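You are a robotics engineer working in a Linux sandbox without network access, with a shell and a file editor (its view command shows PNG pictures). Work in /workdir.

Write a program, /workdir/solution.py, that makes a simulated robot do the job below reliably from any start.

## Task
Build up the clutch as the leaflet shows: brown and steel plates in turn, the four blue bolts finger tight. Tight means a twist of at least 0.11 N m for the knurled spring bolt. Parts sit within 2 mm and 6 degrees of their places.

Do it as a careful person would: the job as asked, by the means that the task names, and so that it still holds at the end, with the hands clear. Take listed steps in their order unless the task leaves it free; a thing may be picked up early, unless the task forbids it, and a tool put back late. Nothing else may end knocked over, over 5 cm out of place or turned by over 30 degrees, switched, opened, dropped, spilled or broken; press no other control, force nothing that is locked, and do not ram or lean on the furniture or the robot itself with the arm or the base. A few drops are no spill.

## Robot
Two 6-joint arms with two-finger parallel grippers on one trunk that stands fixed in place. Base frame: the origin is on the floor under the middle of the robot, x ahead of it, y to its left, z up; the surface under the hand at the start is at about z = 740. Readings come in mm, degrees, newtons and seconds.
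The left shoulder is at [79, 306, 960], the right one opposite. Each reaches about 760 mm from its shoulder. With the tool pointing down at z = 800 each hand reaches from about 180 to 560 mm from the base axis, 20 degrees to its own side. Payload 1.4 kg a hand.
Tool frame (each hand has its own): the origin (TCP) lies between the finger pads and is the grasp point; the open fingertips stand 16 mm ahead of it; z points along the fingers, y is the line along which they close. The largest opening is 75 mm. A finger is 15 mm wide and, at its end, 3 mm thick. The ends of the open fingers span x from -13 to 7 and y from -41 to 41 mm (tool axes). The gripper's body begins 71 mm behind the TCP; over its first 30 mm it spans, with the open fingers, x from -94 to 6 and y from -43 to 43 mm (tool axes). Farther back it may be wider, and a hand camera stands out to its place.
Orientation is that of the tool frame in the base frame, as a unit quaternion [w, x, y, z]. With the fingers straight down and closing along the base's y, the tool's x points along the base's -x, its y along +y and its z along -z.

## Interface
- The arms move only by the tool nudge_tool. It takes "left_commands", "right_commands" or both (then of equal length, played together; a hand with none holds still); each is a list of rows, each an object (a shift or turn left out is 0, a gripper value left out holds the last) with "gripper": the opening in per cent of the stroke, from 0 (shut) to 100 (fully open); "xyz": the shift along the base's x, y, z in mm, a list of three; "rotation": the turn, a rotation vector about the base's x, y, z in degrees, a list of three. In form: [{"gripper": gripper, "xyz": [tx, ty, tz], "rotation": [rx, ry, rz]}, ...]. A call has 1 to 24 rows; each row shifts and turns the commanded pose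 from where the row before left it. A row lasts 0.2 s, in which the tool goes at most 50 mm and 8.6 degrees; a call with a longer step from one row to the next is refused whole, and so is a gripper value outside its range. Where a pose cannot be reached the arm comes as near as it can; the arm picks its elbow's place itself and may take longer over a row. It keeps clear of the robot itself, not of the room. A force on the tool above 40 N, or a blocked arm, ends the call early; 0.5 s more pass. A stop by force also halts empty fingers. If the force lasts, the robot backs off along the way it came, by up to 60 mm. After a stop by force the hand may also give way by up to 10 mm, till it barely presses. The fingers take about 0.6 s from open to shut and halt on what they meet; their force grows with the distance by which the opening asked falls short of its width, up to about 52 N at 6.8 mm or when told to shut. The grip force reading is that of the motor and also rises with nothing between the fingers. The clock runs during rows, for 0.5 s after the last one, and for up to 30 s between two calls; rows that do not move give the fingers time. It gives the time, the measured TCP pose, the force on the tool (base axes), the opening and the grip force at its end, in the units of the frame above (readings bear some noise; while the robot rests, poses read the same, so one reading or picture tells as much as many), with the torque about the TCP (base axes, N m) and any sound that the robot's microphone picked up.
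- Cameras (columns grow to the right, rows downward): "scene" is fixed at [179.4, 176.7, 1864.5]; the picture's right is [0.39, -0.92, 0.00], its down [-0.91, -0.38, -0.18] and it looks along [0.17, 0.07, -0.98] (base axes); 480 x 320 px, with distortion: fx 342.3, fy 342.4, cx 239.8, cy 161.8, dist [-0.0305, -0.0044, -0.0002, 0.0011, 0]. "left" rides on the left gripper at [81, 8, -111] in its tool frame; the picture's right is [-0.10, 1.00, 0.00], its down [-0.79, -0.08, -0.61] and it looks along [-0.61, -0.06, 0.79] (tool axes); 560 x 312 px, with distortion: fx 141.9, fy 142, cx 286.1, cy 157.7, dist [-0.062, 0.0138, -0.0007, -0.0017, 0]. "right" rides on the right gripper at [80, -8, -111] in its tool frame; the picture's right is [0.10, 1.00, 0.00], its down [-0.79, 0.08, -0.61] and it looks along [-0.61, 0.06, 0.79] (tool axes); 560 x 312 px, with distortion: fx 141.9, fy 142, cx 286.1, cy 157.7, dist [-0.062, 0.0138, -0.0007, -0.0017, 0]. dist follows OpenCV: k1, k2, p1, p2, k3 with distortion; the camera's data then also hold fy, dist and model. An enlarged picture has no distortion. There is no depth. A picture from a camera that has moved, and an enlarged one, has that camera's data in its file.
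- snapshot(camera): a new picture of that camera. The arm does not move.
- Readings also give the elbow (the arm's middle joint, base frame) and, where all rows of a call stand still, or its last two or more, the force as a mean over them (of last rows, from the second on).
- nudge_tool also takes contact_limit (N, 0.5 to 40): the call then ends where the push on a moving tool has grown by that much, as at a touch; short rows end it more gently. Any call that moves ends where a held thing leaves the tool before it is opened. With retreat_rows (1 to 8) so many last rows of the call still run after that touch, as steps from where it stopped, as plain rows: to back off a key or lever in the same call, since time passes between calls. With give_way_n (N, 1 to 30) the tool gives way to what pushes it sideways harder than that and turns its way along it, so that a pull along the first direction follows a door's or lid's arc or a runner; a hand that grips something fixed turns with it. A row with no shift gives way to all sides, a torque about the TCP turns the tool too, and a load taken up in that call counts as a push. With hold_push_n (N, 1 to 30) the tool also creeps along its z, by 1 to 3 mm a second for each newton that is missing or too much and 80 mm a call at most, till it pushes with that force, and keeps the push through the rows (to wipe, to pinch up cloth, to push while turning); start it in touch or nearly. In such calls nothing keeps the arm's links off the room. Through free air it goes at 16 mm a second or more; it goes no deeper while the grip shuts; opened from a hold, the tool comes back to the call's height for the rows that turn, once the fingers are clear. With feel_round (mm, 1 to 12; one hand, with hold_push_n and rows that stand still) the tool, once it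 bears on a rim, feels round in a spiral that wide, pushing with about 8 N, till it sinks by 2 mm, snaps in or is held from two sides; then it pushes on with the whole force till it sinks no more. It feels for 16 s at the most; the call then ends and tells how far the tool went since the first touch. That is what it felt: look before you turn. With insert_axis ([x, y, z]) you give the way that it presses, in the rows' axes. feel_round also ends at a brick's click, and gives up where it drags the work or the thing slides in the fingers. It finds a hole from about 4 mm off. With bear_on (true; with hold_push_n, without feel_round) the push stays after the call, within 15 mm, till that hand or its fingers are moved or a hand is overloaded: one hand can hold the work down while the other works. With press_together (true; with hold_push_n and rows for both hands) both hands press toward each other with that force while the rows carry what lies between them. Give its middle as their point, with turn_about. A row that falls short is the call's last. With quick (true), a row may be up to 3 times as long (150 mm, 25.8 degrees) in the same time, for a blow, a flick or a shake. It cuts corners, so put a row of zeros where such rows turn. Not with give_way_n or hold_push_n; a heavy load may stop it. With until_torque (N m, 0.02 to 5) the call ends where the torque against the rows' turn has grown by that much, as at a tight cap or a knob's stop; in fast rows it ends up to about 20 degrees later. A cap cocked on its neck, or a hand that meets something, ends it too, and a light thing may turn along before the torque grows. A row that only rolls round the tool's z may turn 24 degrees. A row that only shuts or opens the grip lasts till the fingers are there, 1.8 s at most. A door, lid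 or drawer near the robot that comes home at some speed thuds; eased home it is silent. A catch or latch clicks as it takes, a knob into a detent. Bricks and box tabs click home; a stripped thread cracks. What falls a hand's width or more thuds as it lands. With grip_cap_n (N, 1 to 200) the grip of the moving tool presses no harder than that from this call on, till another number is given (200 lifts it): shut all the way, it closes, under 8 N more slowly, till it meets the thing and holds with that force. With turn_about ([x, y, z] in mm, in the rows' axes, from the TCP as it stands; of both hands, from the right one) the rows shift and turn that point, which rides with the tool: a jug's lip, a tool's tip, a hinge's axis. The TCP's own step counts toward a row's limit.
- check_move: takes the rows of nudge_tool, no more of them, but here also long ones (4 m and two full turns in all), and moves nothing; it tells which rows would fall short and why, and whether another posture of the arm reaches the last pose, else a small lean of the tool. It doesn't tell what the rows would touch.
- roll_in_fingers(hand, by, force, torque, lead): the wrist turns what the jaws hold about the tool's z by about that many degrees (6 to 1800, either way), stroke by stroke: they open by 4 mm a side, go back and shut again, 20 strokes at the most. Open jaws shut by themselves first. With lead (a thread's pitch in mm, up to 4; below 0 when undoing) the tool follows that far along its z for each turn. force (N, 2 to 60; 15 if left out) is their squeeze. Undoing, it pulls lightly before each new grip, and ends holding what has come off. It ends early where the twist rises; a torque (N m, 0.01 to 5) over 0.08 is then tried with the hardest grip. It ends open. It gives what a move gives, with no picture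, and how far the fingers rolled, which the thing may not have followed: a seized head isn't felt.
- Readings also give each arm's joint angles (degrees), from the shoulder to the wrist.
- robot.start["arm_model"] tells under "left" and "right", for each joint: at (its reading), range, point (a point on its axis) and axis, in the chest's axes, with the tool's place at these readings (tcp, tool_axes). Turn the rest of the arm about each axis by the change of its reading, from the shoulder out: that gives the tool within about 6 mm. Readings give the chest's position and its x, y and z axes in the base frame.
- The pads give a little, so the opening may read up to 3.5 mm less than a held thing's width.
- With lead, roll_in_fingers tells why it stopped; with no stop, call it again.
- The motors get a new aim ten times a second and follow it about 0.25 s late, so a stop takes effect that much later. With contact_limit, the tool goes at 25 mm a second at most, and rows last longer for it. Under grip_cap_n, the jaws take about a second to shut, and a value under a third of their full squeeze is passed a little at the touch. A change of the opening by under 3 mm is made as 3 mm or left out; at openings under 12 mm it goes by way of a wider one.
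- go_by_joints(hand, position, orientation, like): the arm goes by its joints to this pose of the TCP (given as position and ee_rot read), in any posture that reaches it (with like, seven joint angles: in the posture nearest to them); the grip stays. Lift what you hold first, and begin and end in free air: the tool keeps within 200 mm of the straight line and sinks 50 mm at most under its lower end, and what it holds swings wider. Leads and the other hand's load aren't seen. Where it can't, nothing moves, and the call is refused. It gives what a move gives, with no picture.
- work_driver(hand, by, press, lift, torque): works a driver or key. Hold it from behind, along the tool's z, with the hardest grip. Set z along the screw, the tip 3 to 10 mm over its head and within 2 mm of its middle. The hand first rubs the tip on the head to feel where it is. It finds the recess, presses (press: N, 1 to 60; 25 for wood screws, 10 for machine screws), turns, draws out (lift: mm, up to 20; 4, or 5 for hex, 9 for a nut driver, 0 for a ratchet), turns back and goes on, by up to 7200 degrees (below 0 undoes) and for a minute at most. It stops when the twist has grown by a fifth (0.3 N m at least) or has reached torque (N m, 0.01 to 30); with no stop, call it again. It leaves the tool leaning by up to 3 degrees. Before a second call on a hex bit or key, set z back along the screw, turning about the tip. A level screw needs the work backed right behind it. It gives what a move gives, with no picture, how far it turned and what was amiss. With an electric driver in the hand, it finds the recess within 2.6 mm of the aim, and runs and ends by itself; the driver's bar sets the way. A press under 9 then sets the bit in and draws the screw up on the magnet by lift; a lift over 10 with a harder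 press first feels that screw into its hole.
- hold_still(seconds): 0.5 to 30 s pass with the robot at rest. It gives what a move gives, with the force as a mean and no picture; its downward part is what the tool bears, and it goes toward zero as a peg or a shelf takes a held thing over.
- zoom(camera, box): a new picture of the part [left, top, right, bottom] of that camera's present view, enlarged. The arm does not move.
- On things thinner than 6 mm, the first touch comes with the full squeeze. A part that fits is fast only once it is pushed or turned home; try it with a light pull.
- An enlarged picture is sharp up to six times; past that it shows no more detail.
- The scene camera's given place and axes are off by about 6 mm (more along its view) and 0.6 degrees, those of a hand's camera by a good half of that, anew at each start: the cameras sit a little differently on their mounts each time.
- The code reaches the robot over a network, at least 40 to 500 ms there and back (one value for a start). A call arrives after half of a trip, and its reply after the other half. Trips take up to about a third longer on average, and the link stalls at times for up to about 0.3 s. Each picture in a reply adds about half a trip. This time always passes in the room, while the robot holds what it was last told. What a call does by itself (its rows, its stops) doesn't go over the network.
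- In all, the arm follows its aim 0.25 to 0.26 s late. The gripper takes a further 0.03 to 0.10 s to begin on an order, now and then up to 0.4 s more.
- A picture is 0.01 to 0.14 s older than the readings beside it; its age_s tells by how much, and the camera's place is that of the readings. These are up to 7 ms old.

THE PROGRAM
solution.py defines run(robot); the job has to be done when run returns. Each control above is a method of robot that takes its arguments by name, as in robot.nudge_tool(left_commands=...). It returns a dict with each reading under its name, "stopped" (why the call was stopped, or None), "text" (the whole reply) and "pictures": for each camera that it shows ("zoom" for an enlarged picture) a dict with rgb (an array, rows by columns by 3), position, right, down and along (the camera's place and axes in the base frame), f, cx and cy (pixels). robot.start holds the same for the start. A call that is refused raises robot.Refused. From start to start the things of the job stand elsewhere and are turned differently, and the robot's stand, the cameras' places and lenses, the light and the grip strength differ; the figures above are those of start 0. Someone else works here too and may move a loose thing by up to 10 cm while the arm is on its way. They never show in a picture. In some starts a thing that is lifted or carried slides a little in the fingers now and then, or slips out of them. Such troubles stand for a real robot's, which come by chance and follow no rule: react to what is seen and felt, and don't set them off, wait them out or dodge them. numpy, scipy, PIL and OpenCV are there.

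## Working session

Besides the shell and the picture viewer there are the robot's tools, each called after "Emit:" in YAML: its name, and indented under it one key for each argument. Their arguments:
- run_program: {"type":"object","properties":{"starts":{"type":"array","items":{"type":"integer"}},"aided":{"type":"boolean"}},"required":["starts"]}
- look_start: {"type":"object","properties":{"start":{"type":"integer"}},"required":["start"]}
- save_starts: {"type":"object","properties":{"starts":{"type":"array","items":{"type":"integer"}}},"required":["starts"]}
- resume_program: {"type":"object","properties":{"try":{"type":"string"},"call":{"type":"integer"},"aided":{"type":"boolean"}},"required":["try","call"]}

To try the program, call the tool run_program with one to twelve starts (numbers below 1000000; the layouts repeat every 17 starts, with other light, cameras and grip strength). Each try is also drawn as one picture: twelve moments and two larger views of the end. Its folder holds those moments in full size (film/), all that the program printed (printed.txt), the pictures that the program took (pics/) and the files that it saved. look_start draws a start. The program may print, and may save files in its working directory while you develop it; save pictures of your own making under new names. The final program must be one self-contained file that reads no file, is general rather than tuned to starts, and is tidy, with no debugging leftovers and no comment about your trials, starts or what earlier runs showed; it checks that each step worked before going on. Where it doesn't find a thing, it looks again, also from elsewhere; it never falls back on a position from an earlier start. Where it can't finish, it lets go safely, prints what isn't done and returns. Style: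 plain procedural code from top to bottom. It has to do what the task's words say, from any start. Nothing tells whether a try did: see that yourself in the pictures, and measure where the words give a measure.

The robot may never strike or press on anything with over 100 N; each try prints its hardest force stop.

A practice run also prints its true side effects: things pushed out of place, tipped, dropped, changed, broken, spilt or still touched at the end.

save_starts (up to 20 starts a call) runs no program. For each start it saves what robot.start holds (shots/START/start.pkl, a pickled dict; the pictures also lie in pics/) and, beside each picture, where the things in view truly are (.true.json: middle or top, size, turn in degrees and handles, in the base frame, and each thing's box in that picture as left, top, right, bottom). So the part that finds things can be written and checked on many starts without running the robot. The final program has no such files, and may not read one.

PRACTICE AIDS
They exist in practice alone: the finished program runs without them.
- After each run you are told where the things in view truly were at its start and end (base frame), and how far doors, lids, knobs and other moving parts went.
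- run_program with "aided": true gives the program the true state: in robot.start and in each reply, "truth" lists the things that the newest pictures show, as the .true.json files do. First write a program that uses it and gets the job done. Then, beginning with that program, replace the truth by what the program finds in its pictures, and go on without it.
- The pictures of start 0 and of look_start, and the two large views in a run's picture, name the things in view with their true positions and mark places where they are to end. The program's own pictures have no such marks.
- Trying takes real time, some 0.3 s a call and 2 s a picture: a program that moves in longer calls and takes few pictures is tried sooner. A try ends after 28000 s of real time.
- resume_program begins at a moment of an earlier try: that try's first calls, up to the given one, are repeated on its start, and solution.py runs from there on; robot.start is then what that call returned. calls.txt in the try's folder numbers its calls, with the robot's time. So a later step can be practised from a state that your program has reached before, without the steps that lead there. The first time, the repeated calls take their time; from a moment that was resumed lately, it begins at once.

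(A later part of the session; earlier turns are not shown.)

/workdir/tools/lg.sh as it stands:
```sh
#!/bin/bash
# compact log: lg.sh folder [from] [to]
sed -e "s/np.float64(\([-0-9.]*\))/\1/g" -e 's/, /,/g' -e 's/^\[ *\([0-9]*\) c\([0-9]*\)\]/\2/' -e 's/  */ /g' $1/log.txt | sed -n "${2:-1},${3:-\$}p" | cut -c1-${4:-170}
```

```bash
cd /workdir && tools/lg.sh runs/034_start103 | grep -n "green tray\|find \|found\|DONE\|plan" | sed -n 1,75p | cut -c1-260; ls runs/034_start103 | head -20; cat tools/pz.py
```

```text
3:29 find scene {'basket': (1,[0.96,0.31]),'green tr': (0,[0.37,0.32]),'brown pl': (3,[1.0,1.0,0.85,0.56,0.26]),'steel pl': (1,[1.0,0.6,0.57,0.46]),'pressure': (1,[0.97,0.3
4:29 plan left brown plate [507.0,164.0,794.0] w 17.5 head 20 lean 8 8 cost 19 32
5:31 find left {'brown pl': (1,[0.87,0.27])}
6:31 found brown plate [0.52,20.86,2.18,1.21,-4.44,3.64] 4.6 1 False
7:31 plan left brown plate [507.0,164.0,794.0] w 17.5 head 24 lean 13 8 cost 9 31
40:61 DONE 1 brown plate real 142 cpu 15
41:61 plan left steel plate [507.0,164.0,792.0] w 13.1 head -12 lean 28 24 cost 20 49
42:63 find left {'steel pl': (1,[1.0,0.28,0.19,0.19])}
43:63 found steel plate [-8.86,-11.63,-6.15,-1.61,0.63,-0.43] 1.73 1 False
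44:63 plan left steel plate [507.0,164.0,792.0] w 13.1 head -12 lean 24 20 cost 21 46
78:93 DONE 2 steel plate real 224 cpu 19
79:93 plan left brown plate [507.0,164.0,794.0] w 17.5 head 23 lean 15 12 cost 7 34
80:95 find left {'brown pl': (1,[0.84,0.26])}
81:95 found brown plate [17.96,16.95,22.96,3.54,-2.06,0.18] 4.1 1 False
82:95 plan left brown plate [507.0,164.0,794.0] w 17.5 head 23 lean 21 16 cost 5 37
105:117 DONE 3 brown plate real 292 cpu 22
106:143 find scene {'green tr': (0,[0.37,0.28]),'brown pl': (1,[1.0,0.58,0.27]),'steel pl': (1,[0.6,0.58,0.46])}
107:143 plan left steel plate [507.0,164.0,792.0] w 13.1 head -12 lean 36 32 cost 48 85
108:146 find left {'steel pl': (1,[1.0,0.32,0.3])}
109:146 found steel plate [-28.49,-0.54,-7.15,-2.13,3.62,-30.04] 4.15 1 False
110:146 plan left steel plate [507.0,164.0,792.0] w 13.1 head -12 lean 27 24 cost 64 94
134:170 DONE 4 steel plate real 400 cpu 34
135:170 plan left brown plate [507.0,164.0,794.0] w 17.5 head 23 lean 11 8 cost 6 21
136:172 find left {'brown pl': (1,[0.86,0.85])}
137:172 found brown plate [17.24,17.2,11.15,3.37,-2.22,0.63] 4.04 1 False
138:172 plan left brown plate [507.0,164.0,794.0] w 17.5 head 24 lean 13 8 cost 2 17
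160:194 DONE 5 brown plate real 464 cpu 36
161:219 find scene {'green tr': (0,[0.37,0.28]),'brown pl': (0,[0.57,0.28]),'steel pl': (1,[0.58,0.46])}
162:219 plan left steel plate [507.0,164.0,792.0] w 13.1 head -12 lean 13 8 cost 22 34
163:222 find left {'steel pl': (1,[1.0,0.27])}
164:222 found steel plate [-24.08,-11.56,4.87,-2.73,2.5,0.17] 3.7 1 False
165:222 plan left steel plate [507.0,164.0,792.0] w 13.1 head -12 lean 12 8 cost 20 32
191:248 DONE 6 steel plate real 596 cpu 48
192:273 find scene {'green tr': (0,[0.35,0.27]),'brown pl': (1,[0.57,0.28])}
193:273 plan left brown plate [507.0,164.0,794.0] w 17.5 head 24 lean 12 8 cost 11 26
194:275 find left {'brown pl': (1,[0.9,0.25])}
195:275 found brown plate [20.93,27.31,25.22,3.79,-1.85,-0.28] 4.21 1 False
196:275 plan left brown plate [507.0,164.0,794.0] w 17.5 head 23 lean 12 8 cost 10 25
222:299 DONE 7 brown plate real 713 cpu 56
223:324 find scene {'green tr': (1,[0.53,0.37])}
224:326 green tray 0.33 ([5.14,-3.36,2.69,-0.55,0.49,1.33],1.0)
226:341 find left {'push rod': (0,[0.55,0.49]),'pusher': (0,[0.71,0.61]),'needle b': (1,[1.0,0.0]),'washer': (0,[0.73,0.2]),'spring': (2,[0.99,0.82,0.66,0.56,0.24]),'bolt': (
227:343 green tray 0.15 ([-4.35,-20.51,2.78,1.16,-0.8,0.92],1.0)
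229:362 find left {'push rod': (0,[0.46,0.41]),'pusher': (0,[0.37,0.29]),'needle b': (0,[0.44,0.38]),'washer': (0,[0.0,0.0]),'spring': (3,[0.92,0.87,0.84,0.6,0.27]),'bolt': (
230:364 green tray 0.13 ([36.78,6.74,67.07,-0.97,-0.59,-34.31],0.65)
232:382 find left {'push rod': (0,[0.47,0.42]),'pusher': (0,[0.3,0.23]),'needle b': (0,[0.38,0.24]),'washer': (0,[0.16,0.15]),'spring': (0,[0.3,0.24,0.0]),'bolt': (0,[0.47,0.
233:387 green tray 0.37 ([-5.48,-5.24,-3.62,0.83,-0.64,1.25],1.0)
235:403 find right {'push rod': (1,[0.61,0.49]),'pusher': (0,[0.55,0.51]),'needle b': (1,[0.97,0.34]),'washer': (0,[0.53,0.48]),'spring': (4,[0.89,0.89,0.83,0.8,0.57]),'bolt'
236:403 plan left push rod [507.0,164.0,776.0] w 8.0 head -62 lean 14 8 cost 30 42
237:408 green tray 0.21 ([-34.32,-13.87,0.58,-1.24,0.12,0.58],1.0)
238:409 find left {'push rod': (1,[0.92,0.39]),'pusher': (1,[0.89,0.31]),'needle b': (0,[0.0,0.0]),'washer': (0,[0.78,0.2]),'spring': (0,[0.23,0.22,0.2,0.18,0.16]),'bolt': (2
239:409 found push rod [-0.79,20.7,16.78,1.47,0.9,-0.64] 1.73 4 False
240:409 plan left push rod [507.0,164.0,776.0] w 8.0 head -63 lean 12 8 cost 33 44
285:450 DONE 8 push rod real 1076 cpu 106
286:452 green tray 0.3 ([-87.51,-26.66,9.89,2.68,-0.4,1.32],0.92)
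288:467 find left {'pusher': (1,[0.75,0.63]),'needle b': (1,[1.0,0.0]),'washer': (0,[0.79,0.31]),'spring': (3,[0.99,0.89,0.83,0.62,0.24]),'bolt': (4,[0.93,0.92,0.9,0.87,0.5])
289:467 plan left pusher [507.0,164.0,782.0] w 11.5 head -51 lean 13 8 cost 15 26
290:469 green tray 0.26 ([9.81,-11.12,-17.62,1.34,-0.1,3.42],1.0)
291:470 find left {'pusher': (1,[0.91,0.42]),'needle b': (0,[0.0,0.0]),'washer': (0,[0.82,0.69]),'spring': (0,[0.25,0.23,0.23,0.21,0.19]),'bolt': (2,[1.0,1.0,0.4,0.32,0.18])}
292:470 found pusher [-16.93,5.28,9.53,-1.34,0.73,0.74] 1.52 3 False
293:470 plan left pusher [507.0,164.0,782.0] w 11.5 head -66 lean 13 8 cost 25 36
324:499 DONE 9 pusher real 1210 cpu 123
325:499 plan left needle bearing [507.0,164.0,798.0] w 25.6 head -61 lean 13 8 cost 14 67
326:501 green tray 0.21 ([-1.38,0.0,-1.11,-1.02,-0.2,1.27],0.86)
327:502 find left {'needle b': (1,[1.0,0.27]),'washer': (0,[0.73,0.72]),'spring': (0,[0.25,0.24,0.24,0.24,0.2]),'bolt': (1,[1.0,0.33,0.24,0.24,0.23])}
328:502 found needle bearing [-14.68,6.28,15.17,-1.03,1.14,-0.0] 1.54 2 False
329:502 plan left needle bearing [507.0,164.0,798.0] w 25.6 head -67 lean 14 8 cost 19 71
351:525 DONE 10 needle bearing real 1299 cpu 130
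352:527 green tray 0.27 ([-86.66,-26.61,8.72,2.89,-0.67,1.42],0.93)
354:542 find left {'washer': (0,[0.31,0.28]),'spring': (3,[0.99,0.81,0.66,0.54,0.28]),'bolt': (4,[0.95,0.92,0.87,0.83,0.44])}
355:544 green tray 0.15 ([-4.08,-21.27,-3.48,-0.29,0.07,0.73],1.0)
357:563 find left {'washer': (0,[0.0,0.0]),'spring': (3,[0.9,0.88,0.83,0.58,0.2]),'bolt': (0,[0.47,0.44,0.4,0.38,0.36])}
358:565 green tray 0.12 ([40.18,12.32,62.71,-1.1,-0.1,-36.16],0.66)
360:583 find left {'washer': (0,[0.19,0.17]),'spring': (0,[0.23,0.21]),'bolt': (0,[0.4,0.38,0.3,0.29,0.28])}
361:588 green tray 0.38 ([-0.68,-6.65,-4.05,1.0,-0.69,1.57],1.0)
bot1126.pkl
bot117.pkl
bot1412.pkl
bot170.pkl
bot1718.pkl
bot194.pkl
bot2005.pkl
bot2008.pkl
bot2282.pkl
bot248.pkl
bot2606.pkl
bot2905.pkl
bot299.pkl
bot450.pkl
bot499.pkl
bot525.pkl
bot61.pkl
bot705.pkl
bot707.pkl
bot889.pkl
# pz.py out cols scale folder call call ...   montage of the zoom pictures of these calls (turned upright), overlays if there are any
import sys; sys.path.insert(0,'/workdir/tools')
from replay import *
out,cols,sc=sys.argv[1],int(sys.argv[2]),float(sys.argv[3]); ims=[]
for a in sys.argv[4:]:
    if not a.rstrip('p').isdigit(): folder='/workdir/runs/'+a; V={v['call']:v for v in views(folder)}; continue
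    c=int(a.rstrip('p')); f='%s/v%04d.jpg'%(folder,c)
    im=cv2.imread(f if os.path.exists(f) and not a.endswith('p') else V[c]['file']); im=cv2.resize(im,(int(840*sc),int(468*sc)),interpolation=cv2.INTER_CUBIC)
    if V[c]['hand']!='scene': im=im[::-1,::-1].copy()
    cv2.putText(im,folder[-9:]+' %d'%c,(4,16),0,.5,(0,255,255),1); ims.append(im)
grid(ims,cols,out)
```

View /workdir/runs/034_start103/film.png

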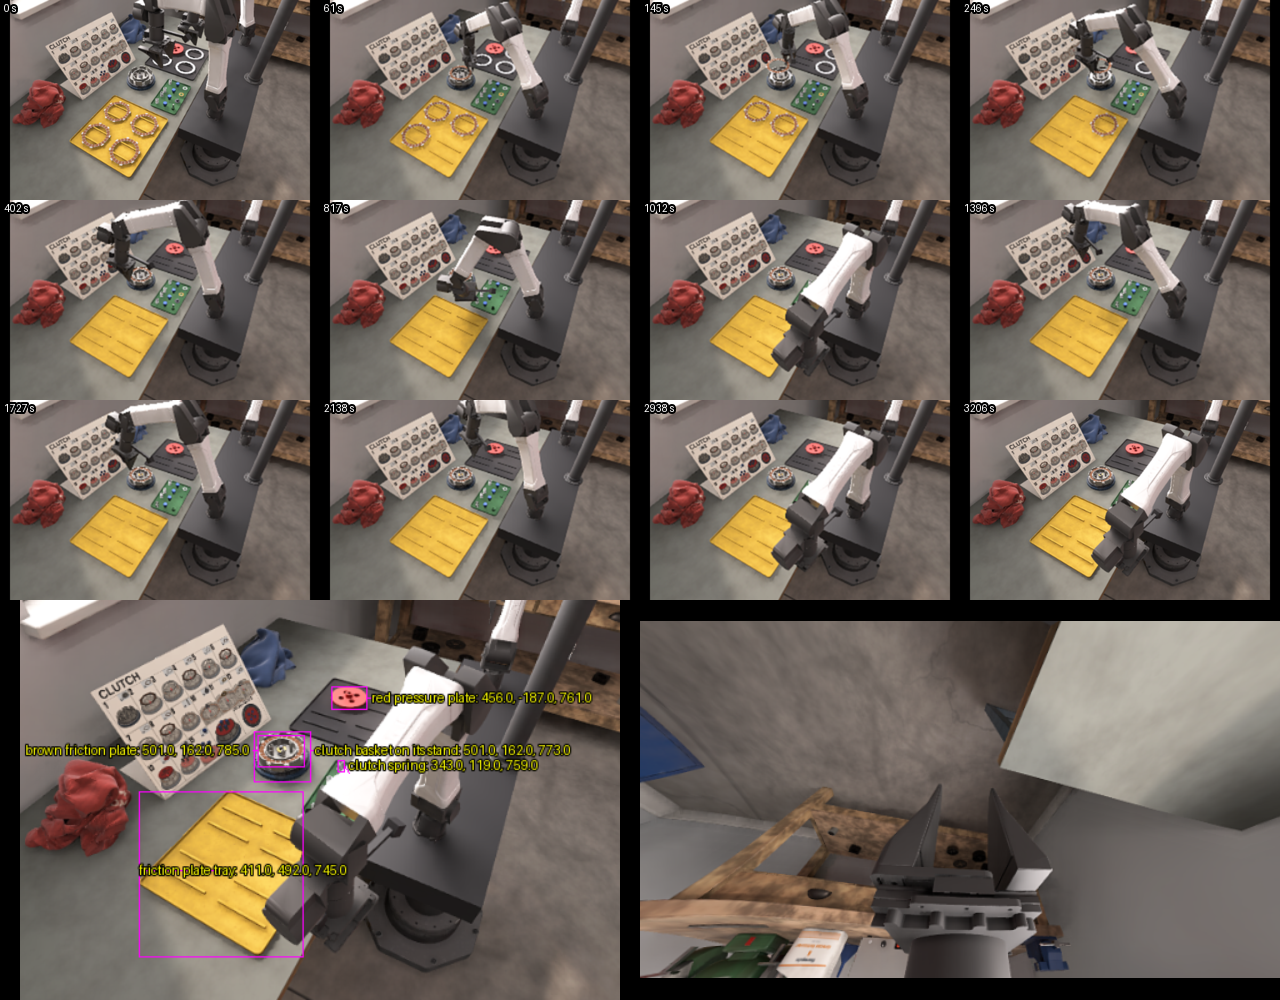

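```bash
cd /workdir && python3 tools/pz.py /tmp/m.png 2 0.8 034_start103 326 387 408 501 && python3 - <<'E'
import pickle,numpy as np
b=pickle.load(open('/workdir/runs/034_start103/bot450.pkl','rb'))
for k,v in b['places'].items(): print(k,[(T[:3,3].round().tolist(), round(np.degrees(np.arctan2(T[1,0],T[0,0])))) for T in v])
E
cat tools/replay.py; ls runs/034_start103/pics | head -5
```

```text
basket [([507.0, 164.0, 740.0], -2)]
green tray [([444.0, 222.0, 740.0], -1)]
brown plate []
steel plate []
push rod []
pusher []
needle bearing [([262.0, 166.0, 751.0], 0)]
washer []
pressure plate [([458.0, -182.0, 744.0], -1)]
spring [([350.0, 268.0, 742.0], -120), ([350.0, 217.0, 742.0], -120), ([350.0, 182.0, 742.0], 120), ([350.0, 115.0, 742.0], -60)]
bolt [([305.0, 273.0, 758.0], 0), ([305.0, 220.0, 758.0], 1), ([306.0, 167.0, 758.0], -1), ([306.0, 115.0, 758.0], -5)]
import sys,json,time; sys.path.insert(0,'/workdir/tools')
from dev import *
def load_all():
    G=load_src(*[os.path.basename(f)[:-3] for f in sorted(glob.glob('/workdir/src/[a-y]*_*.py'))]); G['say']=G['draw']=lambda *a,**k:None; return G
def views(folder):
    f=open(folder+'/views.pkl','rb'); V=[]
    while True:
        try: V.append(pickle.load(f))
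        except EOFError: break
    Z=sorted(glob.glob(folder+'/pics/*_zoom.png'),key=lambda p:int(os.path.basename(p).split('_')[0]))
    L={}
    for l in open(folder+'/log.txt'):
        try: c=int(l.split('c')[1].split(']')[0])
        except: continue
        L.setdefault(c,[]).append(l.split(']',1)[1].strip())
    for v in V:
        if v['n']<=len(Z): v['file']=Z[v['n']-1]
        v['log']=L.get(v['call'],[]); v['next']=L.get(v['call']+1,[]); v['folder']=folder
    return [v for v in V if 'file' in v]
def rebuild(G,v):
    p=json.load(open(v['file'][:-3]+'json')); p['rgb']=cv2.imread(v['file'])[:,:,::-1]
    hand=v['hand']; held=v['held'] and {**v['held'],'part':G['KINDS'][v['name']]}
    bot={'mount':{hand:v['mount']},'pose':{hand:v['pose']},'opening':{hand:v['opening']},'held':{hand:held},'solids':v['solids']}
    bot.update({'shift':{hand:v['shift']},'places':v['places']} if 'shift' in v else {'shift':{hand:np.eye(4)},'places':{'basket':[v['basket']]}})
    view={'image':G['softened'](p['rgb']),'f':p['f'],'centre':np.array([p['cx'],p['cy']]),'camera':v['camera'],'slopes':{},'hidden':G['covering'](bot,hand)}
    return bot,view,p
def show(G,view,shape,T,label='',sc=1.5,im=None):
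    E,px,n=G['edges_in_view'](view,T,G['visible'](view,shape,T))
    if im is None: im=cv2.resize(np.clip(view['image'],0,255).astype(np.uint8)[:,:,::-1],None,fx=sc,fy=sc,interpolation=cv2.INTER_CUBIC)
    if len(E):
        off,st=G['match_edges'](view,px,n,E[:,6:],2)
        for u,o,s in zip(px,off,st): cv2.circle(im,tuple(np.round(((u+.5)*sc-.5)*8).astype(int)),6,(0,255,0) if s>0 and abs(o)<1 else (0,0,255),-1,cv2.LINE_AA,3)
    cv2.putText(im,label,(4,16),0,.5,(0,255,255),1); return im
def tiles_at(G,V,last):
    """panorama made of the consecutive tiles that end at call `last`, with a bot"""
    vs=[v for v in V if v['call']<=last]; out=[vs.pop()]
    P=lambda v:json.load(open(v['file'][:-3]+'json'))
    while vs and vs[-1]['call']==out[-1]['call']-1 and not vs[-1]['log']: out.append(vs.pop())
    T=[]
    for v in out[::-1]:
        bot,view,p=rebuild(G,v); T.append({**view,'image':p['rgb']})
    size=np.array(T[0]['image'].shape[1::-1],float); f=np.median([t['f'] for t in T])
    corners=np.array([(c-t['centre'])*f/t['f'] for t in T for c in (0,size)]); centre,(w,h)=-corners.min(0),np.ptp(corners,axis=0).astype(int)
    image=np.full((h,w,3),90,np.uint8)
    for t in T:
        s=f/t['f']; cv2.warpAffine(np.ascontiguousarray(t['image'],np.uint8),np.c_[s*np.eye(2),centre-s*t['centre']],(w,h),image,cv2.INTER_LINEAR,cv2.BORDER_TRANSPARENT)
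    bot['steps']=G['STEPS'][v['step']:]
    return bot,{**T[0],'image':image,'f':f,'centre':centre}
000_left.json
000_left.png
000_right.json
000_right.png
000_scene.json
```

View /tmp/m.png

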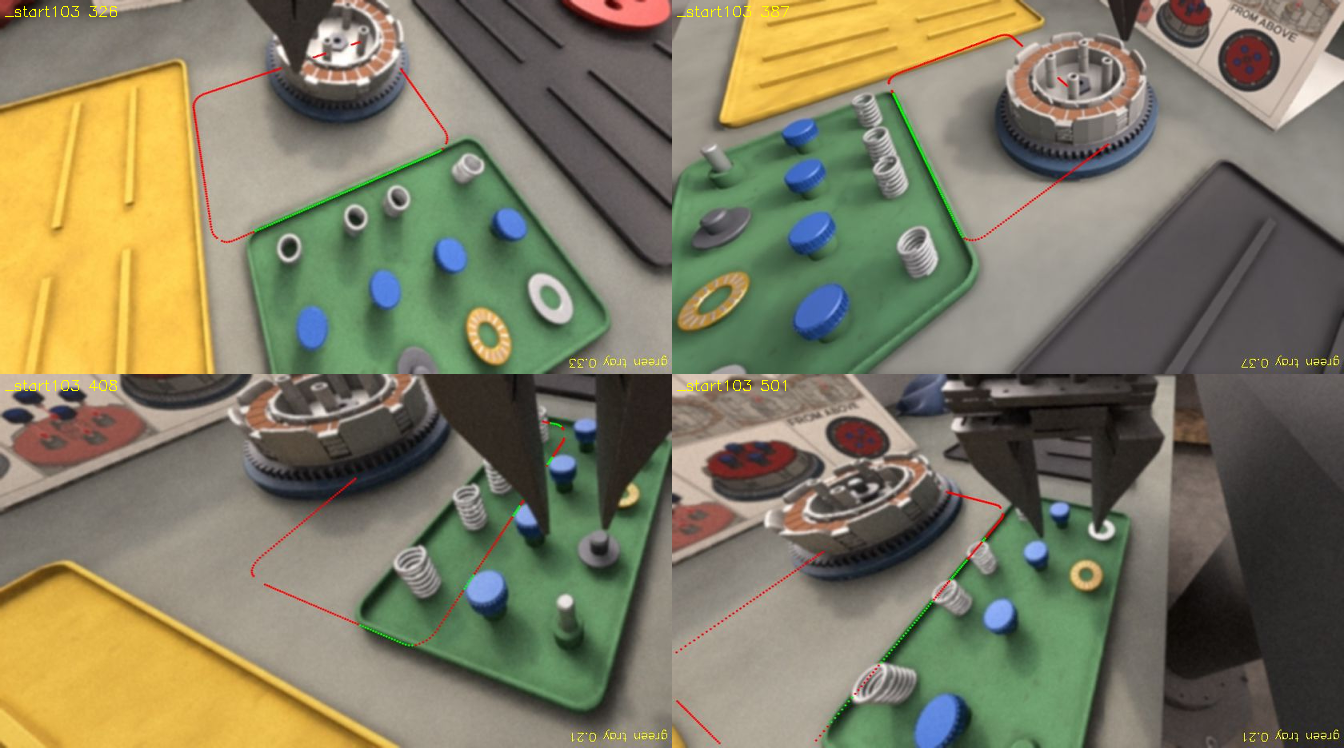

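```bash
cd /workdir && n=$(grep -n "DONE 11" runs/034_start106/log.txt | cut -d: -f1); tools/lg.sh runs/034_start106 $n $((n+40)) 220; tools/lg.sh runs/034_start106 | grep "green tray\|find scene" | head -20 | cut -c1-240; python3 tools/pz.py /tmp/m.png 2 0.8 034_start106 378 379 385 387
```

```text
365 DONE 11 washer real 1118 cpu 66
365 plan right pressure plate [437.0,-113.0,751.0] w 23.8 head 8 lean 40 40 cost 4 93
370 find right {'pressure': (1,[0.96,0.94])}
370 found pressure plate [-13.16,-2.18,2.31,-0.65,-0.24,-90.26] 0.62 1 False
370 plan right pressure plate [437.0,-113.0,751.0] w 23.8 head 8 lean 37 36 cost 5 87
372 part 0.92 [-1.23,0.73,-0.77,0.04,0.15,0.27]
372 steer 0.0 aside [1.65,-0.27,0.02] above 19.98 turn 0.33 pressed 0.0
374 part 0.95 [0.16,-0.5,-0.21,-0.04,0.23,0.03]
374 steer 0.0 aside [0.81,-0.3,0.01] above 0.53 turn 0.23 pressed 0.0
375 grip 22.9 54.4 [-0.89,-0.22,-0.52,-0.12,0.1,0.16]
376 bring right pressure plate 270 46.19 [34.3,31.92,113.77,7.58,115.71,40.96]
378 green tray 0.93 ([0.61,-0.59,0.4,-0.21,1.5,-0.5],0.5)
379 green tray 0.93 ([0.57,-0.54,0.58,-0.22,1.5,-0.46],0.5)
379 TROUBLE pressure plate RuntimeError the green tray is lost from sight
382 basket 0.94 ([1.54,1.53,2.21,-0.2,-0.12,0.1],1.0)
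382 landmark basket [2.24,2.18,0.0,0.0,0.0,0.1]
383 green tray 1.0 ([-0.23,-0.4,8.83,-1.02,0.12,-0.12],1.0)
383 landmark green tray [0.88,1.92,0.0,0.0,0.0,-0.12]
383 bring right pressure plate 270 46.19 [34.3,31.92,113.77,7.58,115.71,40.96]
386 green tray 0.92 ([0.17,-0.43,0.61,-0.16,1.37,-0.42],0.5)
387 green tray 0.93 ([0.22,-0.55,1.03,-0.15,1.7,-0.33],0.5)
387 TROUBLE pressure plate RuntimeError the green tray is lost from sight
390 basket 0.94 ([1.51,1.49,2.29,-0.22,-0.12,0.09],1.0)
390 landmark basket [2.23,2.17,0.0,0.0,0.0,0.09]
391 green tray 1.0 ([-0.21,-0.38,8.79,-1.03,0.02,-0.11],1.0)
391 landmark green tray [0.89,1.93,0.0,0.0,0.0,-0.11]
391 bring right pressure plate 270 46.19 [34.3,31.92,113.77,7.58,115.71,40.96]
394 green tray 0.93 ([0.18,-0.44,0.9,-0.19,1.71,-0.35],0.5)
395 green tray 0.91 ([0.14,-0.18,0.59,-0.15,1.39,-0.41],0.5)
395 TROUBLE pressure plate RuntimeError the green tray is lost from sight
398 basket 0.95 ([1.55,1.56,2.17,-0.19,-0.12,0.1],1.0)
398 landmark basket [2.24,2.19,0.0,0.0,0.0,0.1]
399 green tray 1.0 ([-0.26,-0.48,9.14,-1.09,0.0,-0.14],1.0)
399 landmark green tray [0.89,1.93,0.0,0.0,0.0,-0.14]
399 bring right pressure plate 270 46.19 [34.3,31.92,113.77,7.58,115.71,40.96]
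402 green tray 0.93 ([1.28,-0.66,0.51,-0.09,1.58,-0.33],0.5)
403 green tray 0.91 ([0.9,-0.78,0.72,-0.19,1.57,-0.43],0.5)
403 TROUBLE pressure plate RuntimeError the green tray is lost from sight
406 basket 0.94 ([1.51,1.52,2.27,-0.2,-0.11,0.12],1.0)
406 landmark basket [2.23,2.18,0.0,0.0,0.0,0.12]
407 green tray 1.0 ([-0.23,-0.42,8.93,-1.01,-0.06,-0.11],1.0)
34 find scene {'basket': (1,[0.91,0.2]),'green tr': (1,[0.98,0.53]),'brown pl': (4,[1.0,1.0,1.0,1.0,0.19]),'steel pl': (3,[1.0,1.0,1.0,0.4]),'pressure': (1,[0.94,0.31])}
121 green tray 0.88 ([-7.95,12.28,4.61,0.78,0.36,2.2],1.0)
124 green tray 0.92 
127 green tray 0.91 
130 green tray 0.9 
191 green tray 0.88 ([2.36,2.66,-7.1,-1.19,-0.41,0.34],1.0)
194 green tray 0.86 
197 green tray 0.83 
200 green tray 0.82 
251 green tray 0.96 ([-6.48,8.72,-4.31,0.87,1.74,0.29],1.0)
267 green tray 0.93 ([3.94,-3.94,-2.52,-0.71,-1.06,-0.54],1.0)
296 green tray 0.91 ([-0.21,1.73,-0.74,0.01,0.14,0.1],1.0)
319 green tray 0.8 ([-1.01,-0.42,-0.73,-0.11,-0.02,-0.21],0.96)
342 green tray 0.81 ([-1.79,0.52,-0.47,0.24,0.32,0.23],0.71)
378 green tray 0.93 ([0.61,-0.59,0.4,-0.21,1.5,-0.5],0.5)
379 green tray 0.93 ([0.57,-0.54,0.58,-0.22,1.5,-0.46],0.5)
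379 TROUBLE pressure plate RuntimeError the green tray is lost from sight
383 green tray 1.0 ([-0.23,-0.4,8.83,-1.02,0.12,-0.12],1.0)
383 landmark green tray [0.88,1.92,0.0,0.0,0.0,-0.12]
386 green tray 0.92 ([0.17,-0.43,0.61,-0.16,1.37,-0.42],0.5)Traceback (most recent call last):
  File "/workdir/tools/pz.py", line 8, in <module>
    im=cv2.imread(f if os.path.exists(f) and not a.endswith('p') else V[c]['file']); im=cv2.resize(im,(int(840*sc),int(468*sc)),interpolation=cv2.INTER_CUBIC)
                                                                      ~^^^
KeyError: 385
```

View /tmp/m.png

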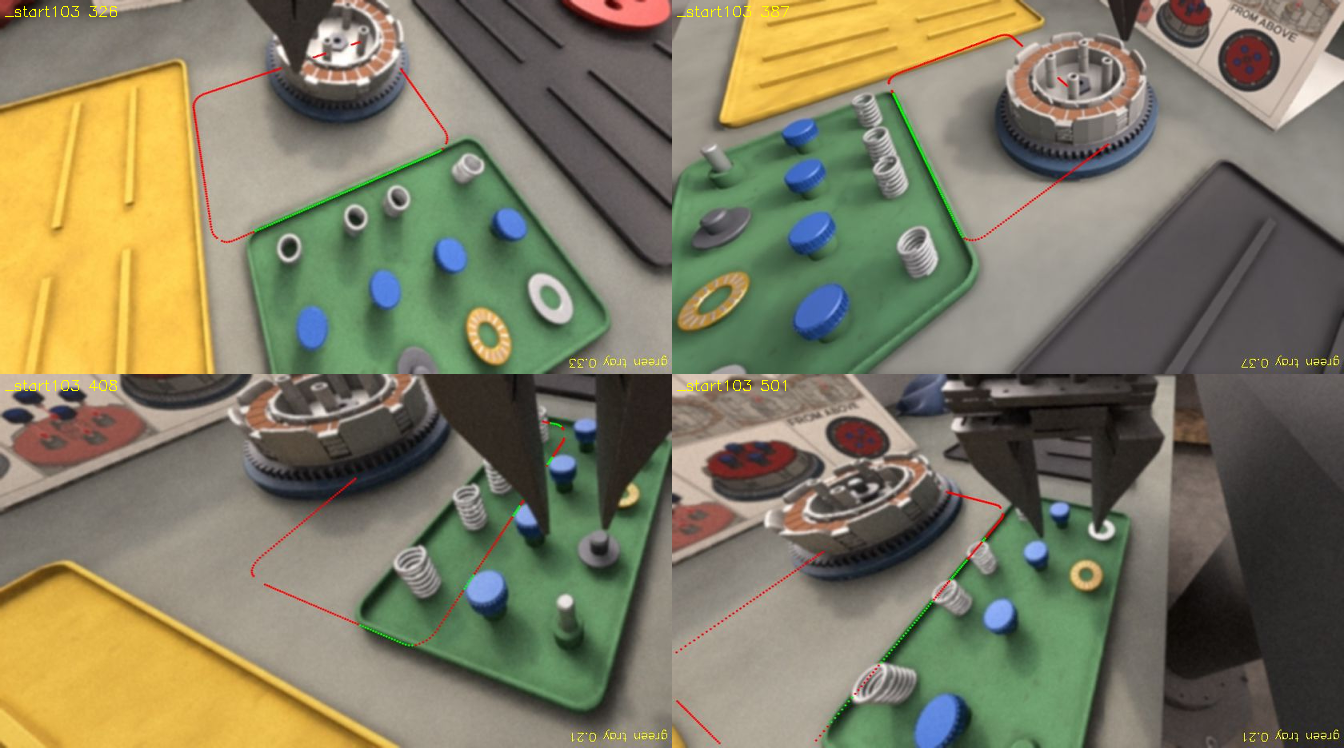

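```bash
cd /workdir && python3 tools/pz.py /tmp/m.png 2 0.8 034_start106 378 379 034_start111 962 963; n=$(grep -n "DONE 19" runs/034_start111/log.txt | cut -d: -f1); tools/lg.sh runs/034_start111 $n $((n+135)) 200
```

```text
933 DONE 19 bolt real 6214 cpu 205
933 plan left bolt [599.0,127.0,819.0] w 19.7 head -27 lean 35 40 cost 3 47
935 green tray 0.98 ([1.49,1.34,1.06,0.62,-1.54,0.25],0.66)
936 find left {'bolt': (1,[1.0,0.26])}
936 found bolt [2.3,-1.09,-0.85,-0.26,-0.35,-0.24] 0.43 1 True
936 plan left bolt [599.0,127.0,819.0] w 19.7 head -32 lean 36 40 cost 3 44
938 part 0.9 [2.19,-1.71,0.82,0.07,0.01,-0.0]
938 steer 0.0 aside [-2.11,0.28,0.17] above 14.88 turn 0.58 pressed 0.0
940 part 0.99 [0.42,-0.87,0.16,0.04,0.01,-0.02]
940 steer 0.0 aside [-1.21,0.13,0.1] above 0.74 turn 0.47 pressed 0.0
941 grip 17.7 53.3 [0.94,-0.7,-0.72,0.25,0.37,0.11]
942 bring left bolt 5 2.38 [16.57,49.34,74.01,21.07,88.99,-2.73]
944 basket 0.99 ([5.18,0.94,-0.71,-0.29,-0.87,0.15],0.84)
945 held 0.82 [0.46,-0.22,-0.48,0.28,-0.09,-0.0] 17.7
947 basket 0.89 
947 held 0.76 [0.37,0.14,-0.23,0.16,-0.61,0.0] 17.7
947 steer 3.5 aside [-2.76,1.66,0.23] above 11.99 turn 0.78 pressed 0.0
949 basket 0.9 
949 held 0.83 [0.44,0.0,0.03,-0.18,-0.95,0.0] 17.7
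949 steer 3.5 aside [-0.92,1.26,0.08] above 3.33 turn 1.02 pressed 0.0
951 basket 0.86 
951 held 0.87 [0.53,0.08,-0.01,0.1,-1.06,0.01] 17.7
951 steer 3.5 aside [-0.23,-0.04,0.02] above 3.2 turn 0.95 pressed 0.0
953 basket 0.88 
953 lower -2.5 aside [-0.1,0.07,0.01] above -1.87 turn 0.9 [-1.4,0.0,2.1]
955 basket 0.87 
955 lower -5.5 aside [0.14,0.3,-0.01] above -4.21 turn 1.02 [0.4,-0.3,2.2]
958 basket 0.91 
958 bolt 0.99 [0.15,-0.13,72.4]
958 stroke 48 56 56
960 basket 0.64 ([0.22,3.53,2.74,1.0,1.42,5.58],1.0)
960 steer 0.0 aside [-8.23,0.26,0.22] above 3.83 turn 6.47 pressed 0.0
961 TEXT left hand out of reach,approached as far as the arm can: row 2 (row 2: the arm can't take that pose from this posture; short by 5.0 mm and 2.0 degrees)
962 basket 0.23 ([-3.18,-6.47,0.51,-2.53,3.97,-2.64],1.0)
963 basket 0.43 ([-51.55,8.87,-17.7,-1.99,-1.51,-8.99],0.5)
963 TROUBLE bolt RuntimeError the basket is lost from sight
964 LOOSE bolt [599.14,127.48,814.79] []
967 basket 0.98 ([0.48,0.73,15.26,0.14,-0.02,-0.15],1.0)
967 landmark basket [6.45,3.45,0.0,0.0,0.0,-0.15]
968 green tray 1.0 ([1.21,-0.83,14.48,0.01,0.14,-0.32],1.0)
968 landmark green tray [4.1,2.78,0.0,0.0,0.0,-0.32]
971 basket 0.76 
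971 bolt 0.27 [-0.04,-0.05,63.68]
973 basket 0.92 
973 bolt 0.99 [0.06,-0.09,72.5]
973 stroke 52 60 60
975 basket 0.79 ([4.14,3.62,7.79,1.18,1.21,0.79],1.0)
975 steer 0.0 aside [-5.17,1.41,0.28] above -8.15 turn 2.02 pressed 0.0
977 basket 0.74 ([1.41,-0.9,1.63,-0.04,0.06,0.05],1.0)
977 steer 0.0 aside [-1.26,0.91,0.13] above 0.18 turn 0.37 pressed 2.1
979 basket 0.75 ([19.59,-11.65,13.97,-1.71,-3.41,-0.24],1.0)
979 learn [19.06,-8.21,16.89] [-1.51,-3.87,-0.77]
981 basket 0.23 ([4.87,1.1,-1.95,0.88,-1.08,2.24],1.0)
982 basket 0.8 ([-19.73,8.71,-20.0,1.02,1.86,-0.4],0.6)
982 learn [-18.56,1.96,-15.23] [0.49,1.44,-0.62]
984 basket 0.88 ([0.4,-3.57,-0.63,-0.89,-0.58,-0.03],0.81)
984 learn [-4.07,0.51,-7.77] [-0.49,1.01,0.13]
986 basket 0.8 ([-11.54,-0.15,-4.59,-0.91,1.85,0.22],0.97)
986 learn [-12.99,1.16,-5.91] [-1.44,2.11,0.59]
988 basket 0.25 ([5.18,0.48,-11.93,-0.01,0.5,-0.8],1.0)
989 basket 0.48 ([30.63,8.21,3.28,-1.71,-2.49,-6.08],1.0)
989 TROUBLE bolt RuntimeError the basket is lost from sight
990 LOOSE bolt [599.14,127.48,814.79] []
995 basket 0.98 ([0.48,0.74,15.25,0.14,-0.02,-0.13],1.0)
995 landmark basket [6.45,3.46,0.0,0.0,0.0,-0.13]
996 green tray 1.0 ([1.26,-0.79,14.37,0.04,0.1,-0.31],1.0)
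996 landmark green tray [4.13,2.8,0.0,0.0,0.0,-0.31]
999 basket 0.99 
999 bolt 0.44 [-0.08,-0.17,66.32]
1001 basket 0.91 
1001 bolt 0.93 [0.02,-0.15,72.36]
1001 stroke 52 60 60
1003 basket 0.76 ([4.29,4.28,7.43,1.15,1.23,0.88],1.0)
1003 steer 0.0 aside [-5.6,1.44,0.3] above -6.49 turn 2.29 pressed 0.0
1005 basket 0.78 ([2.07,-1.43,2.09,-0.05,-0.01,-0.01],1.0)
1005 steer 0.0 aside [-1.22,1.67,0.2] above -1.6 turn 0.35 pressed 0.0
1007 basket 0.23 ([8.05,8.91,-2.09,-0.64,-1.29,-3.98],1.0)
1008 basket 0.43 ([3.12,0.24,-9.54,0.05,-1.5,-6.57],0.98)
1008 TROUBLE bolt RuntimeError the basket is lost from sight
1009 LOOSE bolt [599.14,127.48,814.79] []
1014 basket 0.98 ([0.56,0.76,15.12,0.14,-0.04,-0.15],1.0)
1014 landmark basket [6.47,3.46,0.0,0.0,0.0,-0.15]
1015 green tray 1.0 ([1.25,-0.88,14.52,-0.04,0.2,-0.31],1.0)
1015 landmark green tray [4.15,2.74,0.0,0.0,0.0,-0.31]
1018 basket 0.36 ([-5.68,-5.62,-12.11,-0.21,1.16,-0.81],1.0)
1019 basket 0.98 ([-7.45,-4.83,-11.9,-1.11,-1.19,-0.96],1.0)
1019 bolt 0.44 [-0.02,-0.05,66.52]
1021 basket 0.91 
1021 bolt 0.94 [0.02,-0.19,72.3]
1021 stroke 52 60 60
1023 basket 0.43 ([8.62,10.39,6.83,0.54,-0.69,-5.65],1.0)
1024 basket 0.73 ([5.76,3.57,8.55,1.39,0.76,0.65],1.0)
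1024 steer 0.0 aside [-4.82,-0.42,0.05] above -9.2 turn 1.9 pressed 0.0
1026 basket 0.73 ([-0.95,0.34,0.35,-0.25,0.45,0.23],1.0)
1026 steer 0.0 aside [-0.46,1.24,0.14] above 2.22 turn 0.97 pressed 2.62
1028 basket 0.83 ([7.06,-6.46,0.95,-0.58,-1.65,-0.42],1.0)
1028 learn [2.2,-7.59,2.33] [-0.83,-0.56,-1.78]
1030 basket 0.87 ([-4.73,1.68,-7.99,-0.11,0.04,-0.14],0.86)
1030 learn [-0.65,2.11,-1.49] [-0.48,-1.98,0.62]
1032 basket 0.86 ([-0.29,-3.06,-0.1,-0.88,-0.48,-0.16],0.81)
1032 learn [-5.62,0.24,-6.96] [-0.62,1.39,-0.44]
1034 basket 0.84 ([-4.36,-2.05,1.77,-1.24,0.66,0.29],1.0)
1034 learn [-5.83,0.92,1.95] [-1.53,0.85,1.02]
1036 basket 0.32 ([-11.07,-1.04,8.55,0.02,0.45,-1.52],1.0)
1037 basket 0.52 ([4.32,14.17,1.84,3.18,3.09,13.43],1.0)
1037 TROUBLE bolt RuntimeError the basket is lost from sight
1038 LOOSE bolt [599.14,127.48,814.79] []
1043 basket 0.98 ([0.52,0.73,15.2,0.13,-0.02,-0.16],1.0)
1043 landmark basket [6.46,3.44,0.0,0.0,0.0,-0.16]
1044 green tray 1.0 ([1.28,-0.79,14.28,0.01,0.11,-0.31],1.0)
1044 landmark green tray [4.14,2.77,0.0,0.0,0.0,-0.31]
1047 basket 0.99 
1047 bolt 0.4 [0.0,0.0,66.19]
1049 basket 0.93 
1049 bolt 0.95 [0.04,-0.14,72.32]
1049 stroke 52 60 60
1051 basket 0.41 ([6.96,10.45,6.37,-0.55,1.09,-1.59],1.0)
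1052 basket 0.77 ([4.74,5.01,7.59,1.33,1.01,0.76],1.0)
1052 steer 0.0 aside [-7.41,1.3,0.3] above -5.58 turn 2.48 pressed 0.0
1054 basket 0.27 ([17.2,5.37,-13.56,1.04,0.85,-2.27],1.0)
1055 basket 0.72 ([5.34,-2.93,4.09,-0.21,0.03,0.12],1.0)
1055 steer 0.0 aside [-3.78,4.77,0.56] above 1.62 turn 1.36 pressed 0.0
1056 TEXT left hand out of reach,approached as far as the arm can: row 2 (row 2: the arm can't take that pose from this posture; short by 16.0 mm and 1.0 degrees)
1057 basket 0.79 ([-3.81,3.68,-1.8,-0.05,0.04,-0.01],1.0)
1057 steer 0.0 aside [-1.43,-3.0,-0.25] above 18.95 turn 0.7 pressed 4.0
1059 basket 0.79 ([10.32,-15.85,13.22,-1.95,-1.83,-0.28],1.0)
1059 steer 0.0 aside [10.23,26.27,1.09] above -9.82 turn 5.29 pressed 8.0
1059 TROUBLE bolt RuntimeError the hand comes down on something
1060 LOOSE bolt [599.14,127.48,814.79] []
1065 basket 0.98 ([0.55,0.75,15.16,0.14,-0.04,-0.13],1.0)
1065 landmark basket [6.47,3.46,0.0,0.0,0.0,-0.13]
1066 green tray 1.0 ([1.22,-0.88,14.57,0.03,0.2,-0.31],1.0)
1066 landmark green tray [4.13,2.75,0.0,0.0,0.0,-0.31]
1069 basket 0.17 ([-3.22,7.94,13.96,-0.67,0.62,-0.92],1.0)
1070 basket 0.97 ([-18.11,10.31,-24.71,0.85,0.83,-0.47],1.0)
1070 bolt 0.41 [0.01,0.0,68.18]
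```

View /tmp/m.png

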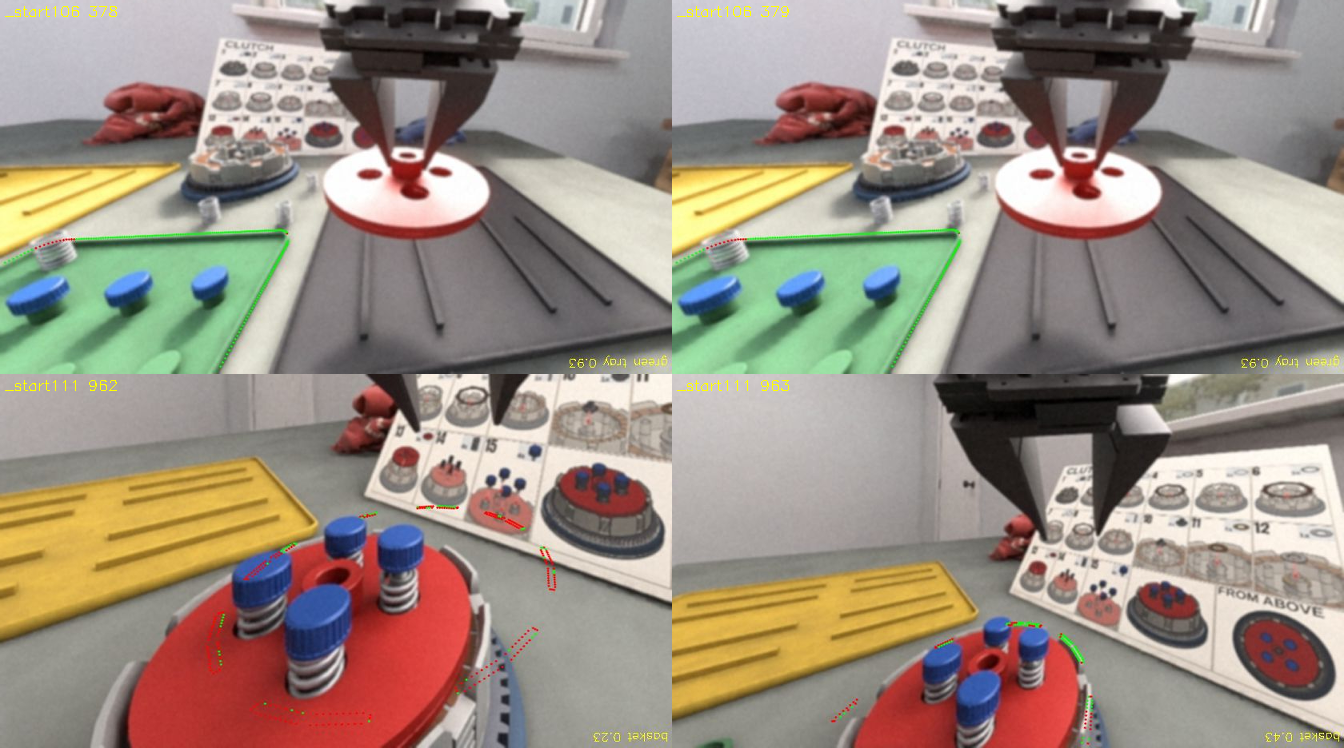

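```bash
cd /workdir && for s in 102 104 105 107 109 111 112 116 117 118; do echo "== $s"; tools/lg.sh runs/034_start$s | grep "^[0-9]* stroke [0-9]* [0-9]* [0-9]*$\| learn" | awk '/stroke/{printf "\n%s L%s %s/%s: ",$1,$3,$4,$5} /learn/{printf "%s ",$3}' | sed 's/\.[0-9]*//g'; echo; done; python3 tools/pz.py /tmp/m.png 3 0.6 034_start111 960 975 979 981 982 984 986 988 1007
```

```text
== 102

675 L12 68/68: [2,-1,5] [-0,-1,-0] [-6,-0,-2] [-0,1,-1] 
805 L12 68/68: [1,-2,4] [-0,0,0] [-4,0,-0] [-1,0,-1] 
926 L12 68/68: [1,-1,4] [-0,-1,1] [-6,0,-4] [-0,-0,0] 
1053 L12 68/68: [1,-1,0] [-0,-0,4] [-4,0,0] [-1,0,-4] 
== 104

565 L52 60/60: [1,-1,7] [0,-0,1] [-3,1,-11] [-0,0,-1] 
699 L52 60/60: [0,-0,7] [1,-0,2] [-5,2,-11] [-0,0,-2] 
846 L40 60/60: [2,-1,10] [0,-0,0] [-5,1,-8] [-0,1,-2] 
984 L44 68/68: [0,-3,6] [2,3,3] [-4,2,-9] [-1,-0,-2] 
1104 L52 56/56: [1,-0,8] [0,0,1] [-4,1,-11] [-0,1,-1] 
== 105

542 L12 68/68: [2,-2,5] [1,0,0] [-3,1,-2] [-0,-1,-3] 
665 L12 68/68: [1,-2,3] [0,0,3] [-1,-0,0] [-1,-0,-3] 
791 L12 68/68: [2,-1,6] [0,-0,-0] [-2,-0,-1] [0,-0,-1] 
916 L16 68/68: [3,-0,6] [1,-0,-0] [-3,1,-5] [-0,-1,-0] 
== 107

559 L12 68/68: [0,-3,5] [-0,-0,-0] [-2,-1,-2] [-1,0,-2] 
687 L12 68/68: [2,-2,5] [-0,-1,1] [-3,1,-1] [-1,-0,-3] 
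803 L12 68/68: [0,-2,4] [0,-2,0] [-3,-0,-3] [-0,0,-0] 
922 L12 68/68: [1,-3,5] [-2,-0,-2] [-2,0,-3] [0,0,-0] 
== 109

732 L28 68/68: [2,-0,5] [1,0,1] [-4,0,-6] [0,-1,1] 
872 L16 68/68: [2,0,5] [0,0,0] [-4,0,-6] [0,-0,-0] 
1030 L12 68/68: [1,-2,7] [-2,-0,-2] [0,-1,1] [1,-1,-1] 
1151 L40 68/68: [2,-2,7] [2,0,3] [-4,1,-9] [-2,0,-0] 
== 111

546 L48 60/60: [2,-2,4] [-1,-1,-4] [-4,-0,-5] [-1,-0,3] 
694 L40 64/64: [14,-4,11] [-12,3,-11] [-5,-1,-7] [-7,-1,0] 
836 L36 68/68: [3,-1,4] [0,-0,-1] [-5,1,-6] [0,-2,5] 
958 L48 56/56: 
973 L52 60/60: [19,-8,16] [-18,1,-15] [-4,0,-7] [-12,1,-5] 
1001 L52 60/60: 
1021 L52 60/60: [2,-7,2] [-0,2,-1] [-5,0,-6] [-5,0,1] 
1049 L52 60/60: 
1072 L52 60/60: [16,-6,17] [-16,2,-16] [-5,-1,-8] [-0,1,4] 
== 112

515 L12 68/68: [0,-0,7] [-0,-4,-0] [-5,0,-6] [-1,-0,-1] 
637 L12 68/68: [0,-1,7] [-0,-2,0] [-4,0,-7] [-0,0,-0] 
761 L12 68/68: [-0,-1,7] [0,-4,1] [-6,2,-7] [-0,-0,-0] 
883 L16 68/68: [1,1,7] [-1,-1,-1] [-3,0,-4] [-0,0,-0] 
== 116

1046 L56 56/56: [2,-1,4] [-0,-2,-2] [-3,1,-10] [-4,-0,3] 
1207 L48 56/56: [1,-2,4] [-0,-0,-2] [-4,0,-9] [0,0,4] 
1354 L44 60/60: [4,-2,4] [-0,-1,-1] [-5,2,-8] [1,-3,4] 
1488 L56 52/52: [3,-1,5] [-2,-1,-1] [-5,1,-12] [-0,-0,4] 
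== 117

563 L48 56/56: [3,-2,5] [-1,-1,1] [-8,-0,-7] [-5,0,1] 
712 L44 64/64: [3,-3,4] [-1,-1,1] [-7,0,-6] [-4,0,2] 
854 L36 64/60: [1,-2,0] [-1,-1,0] [-7,1,-5] [-0,0,3] 
993 L52 56/56: [3,-3,6] [-1,-1,0] [-7,0,-5] [-5,0,-0] 
== 118

645 L56 40/36: [0,-2,9] [-6,0,-6] [-2,0,-3] 
813 L56 44/44: [0,-3,10] [-6,1,-11] [-2,3,2] 
954 L56 52/52: [2,-2,10] [-2,-0,0] [-6,2,-10] [-1,2,3] 
1126 L56 28/28: [1,-1,11] [-7,1,-11] 
```

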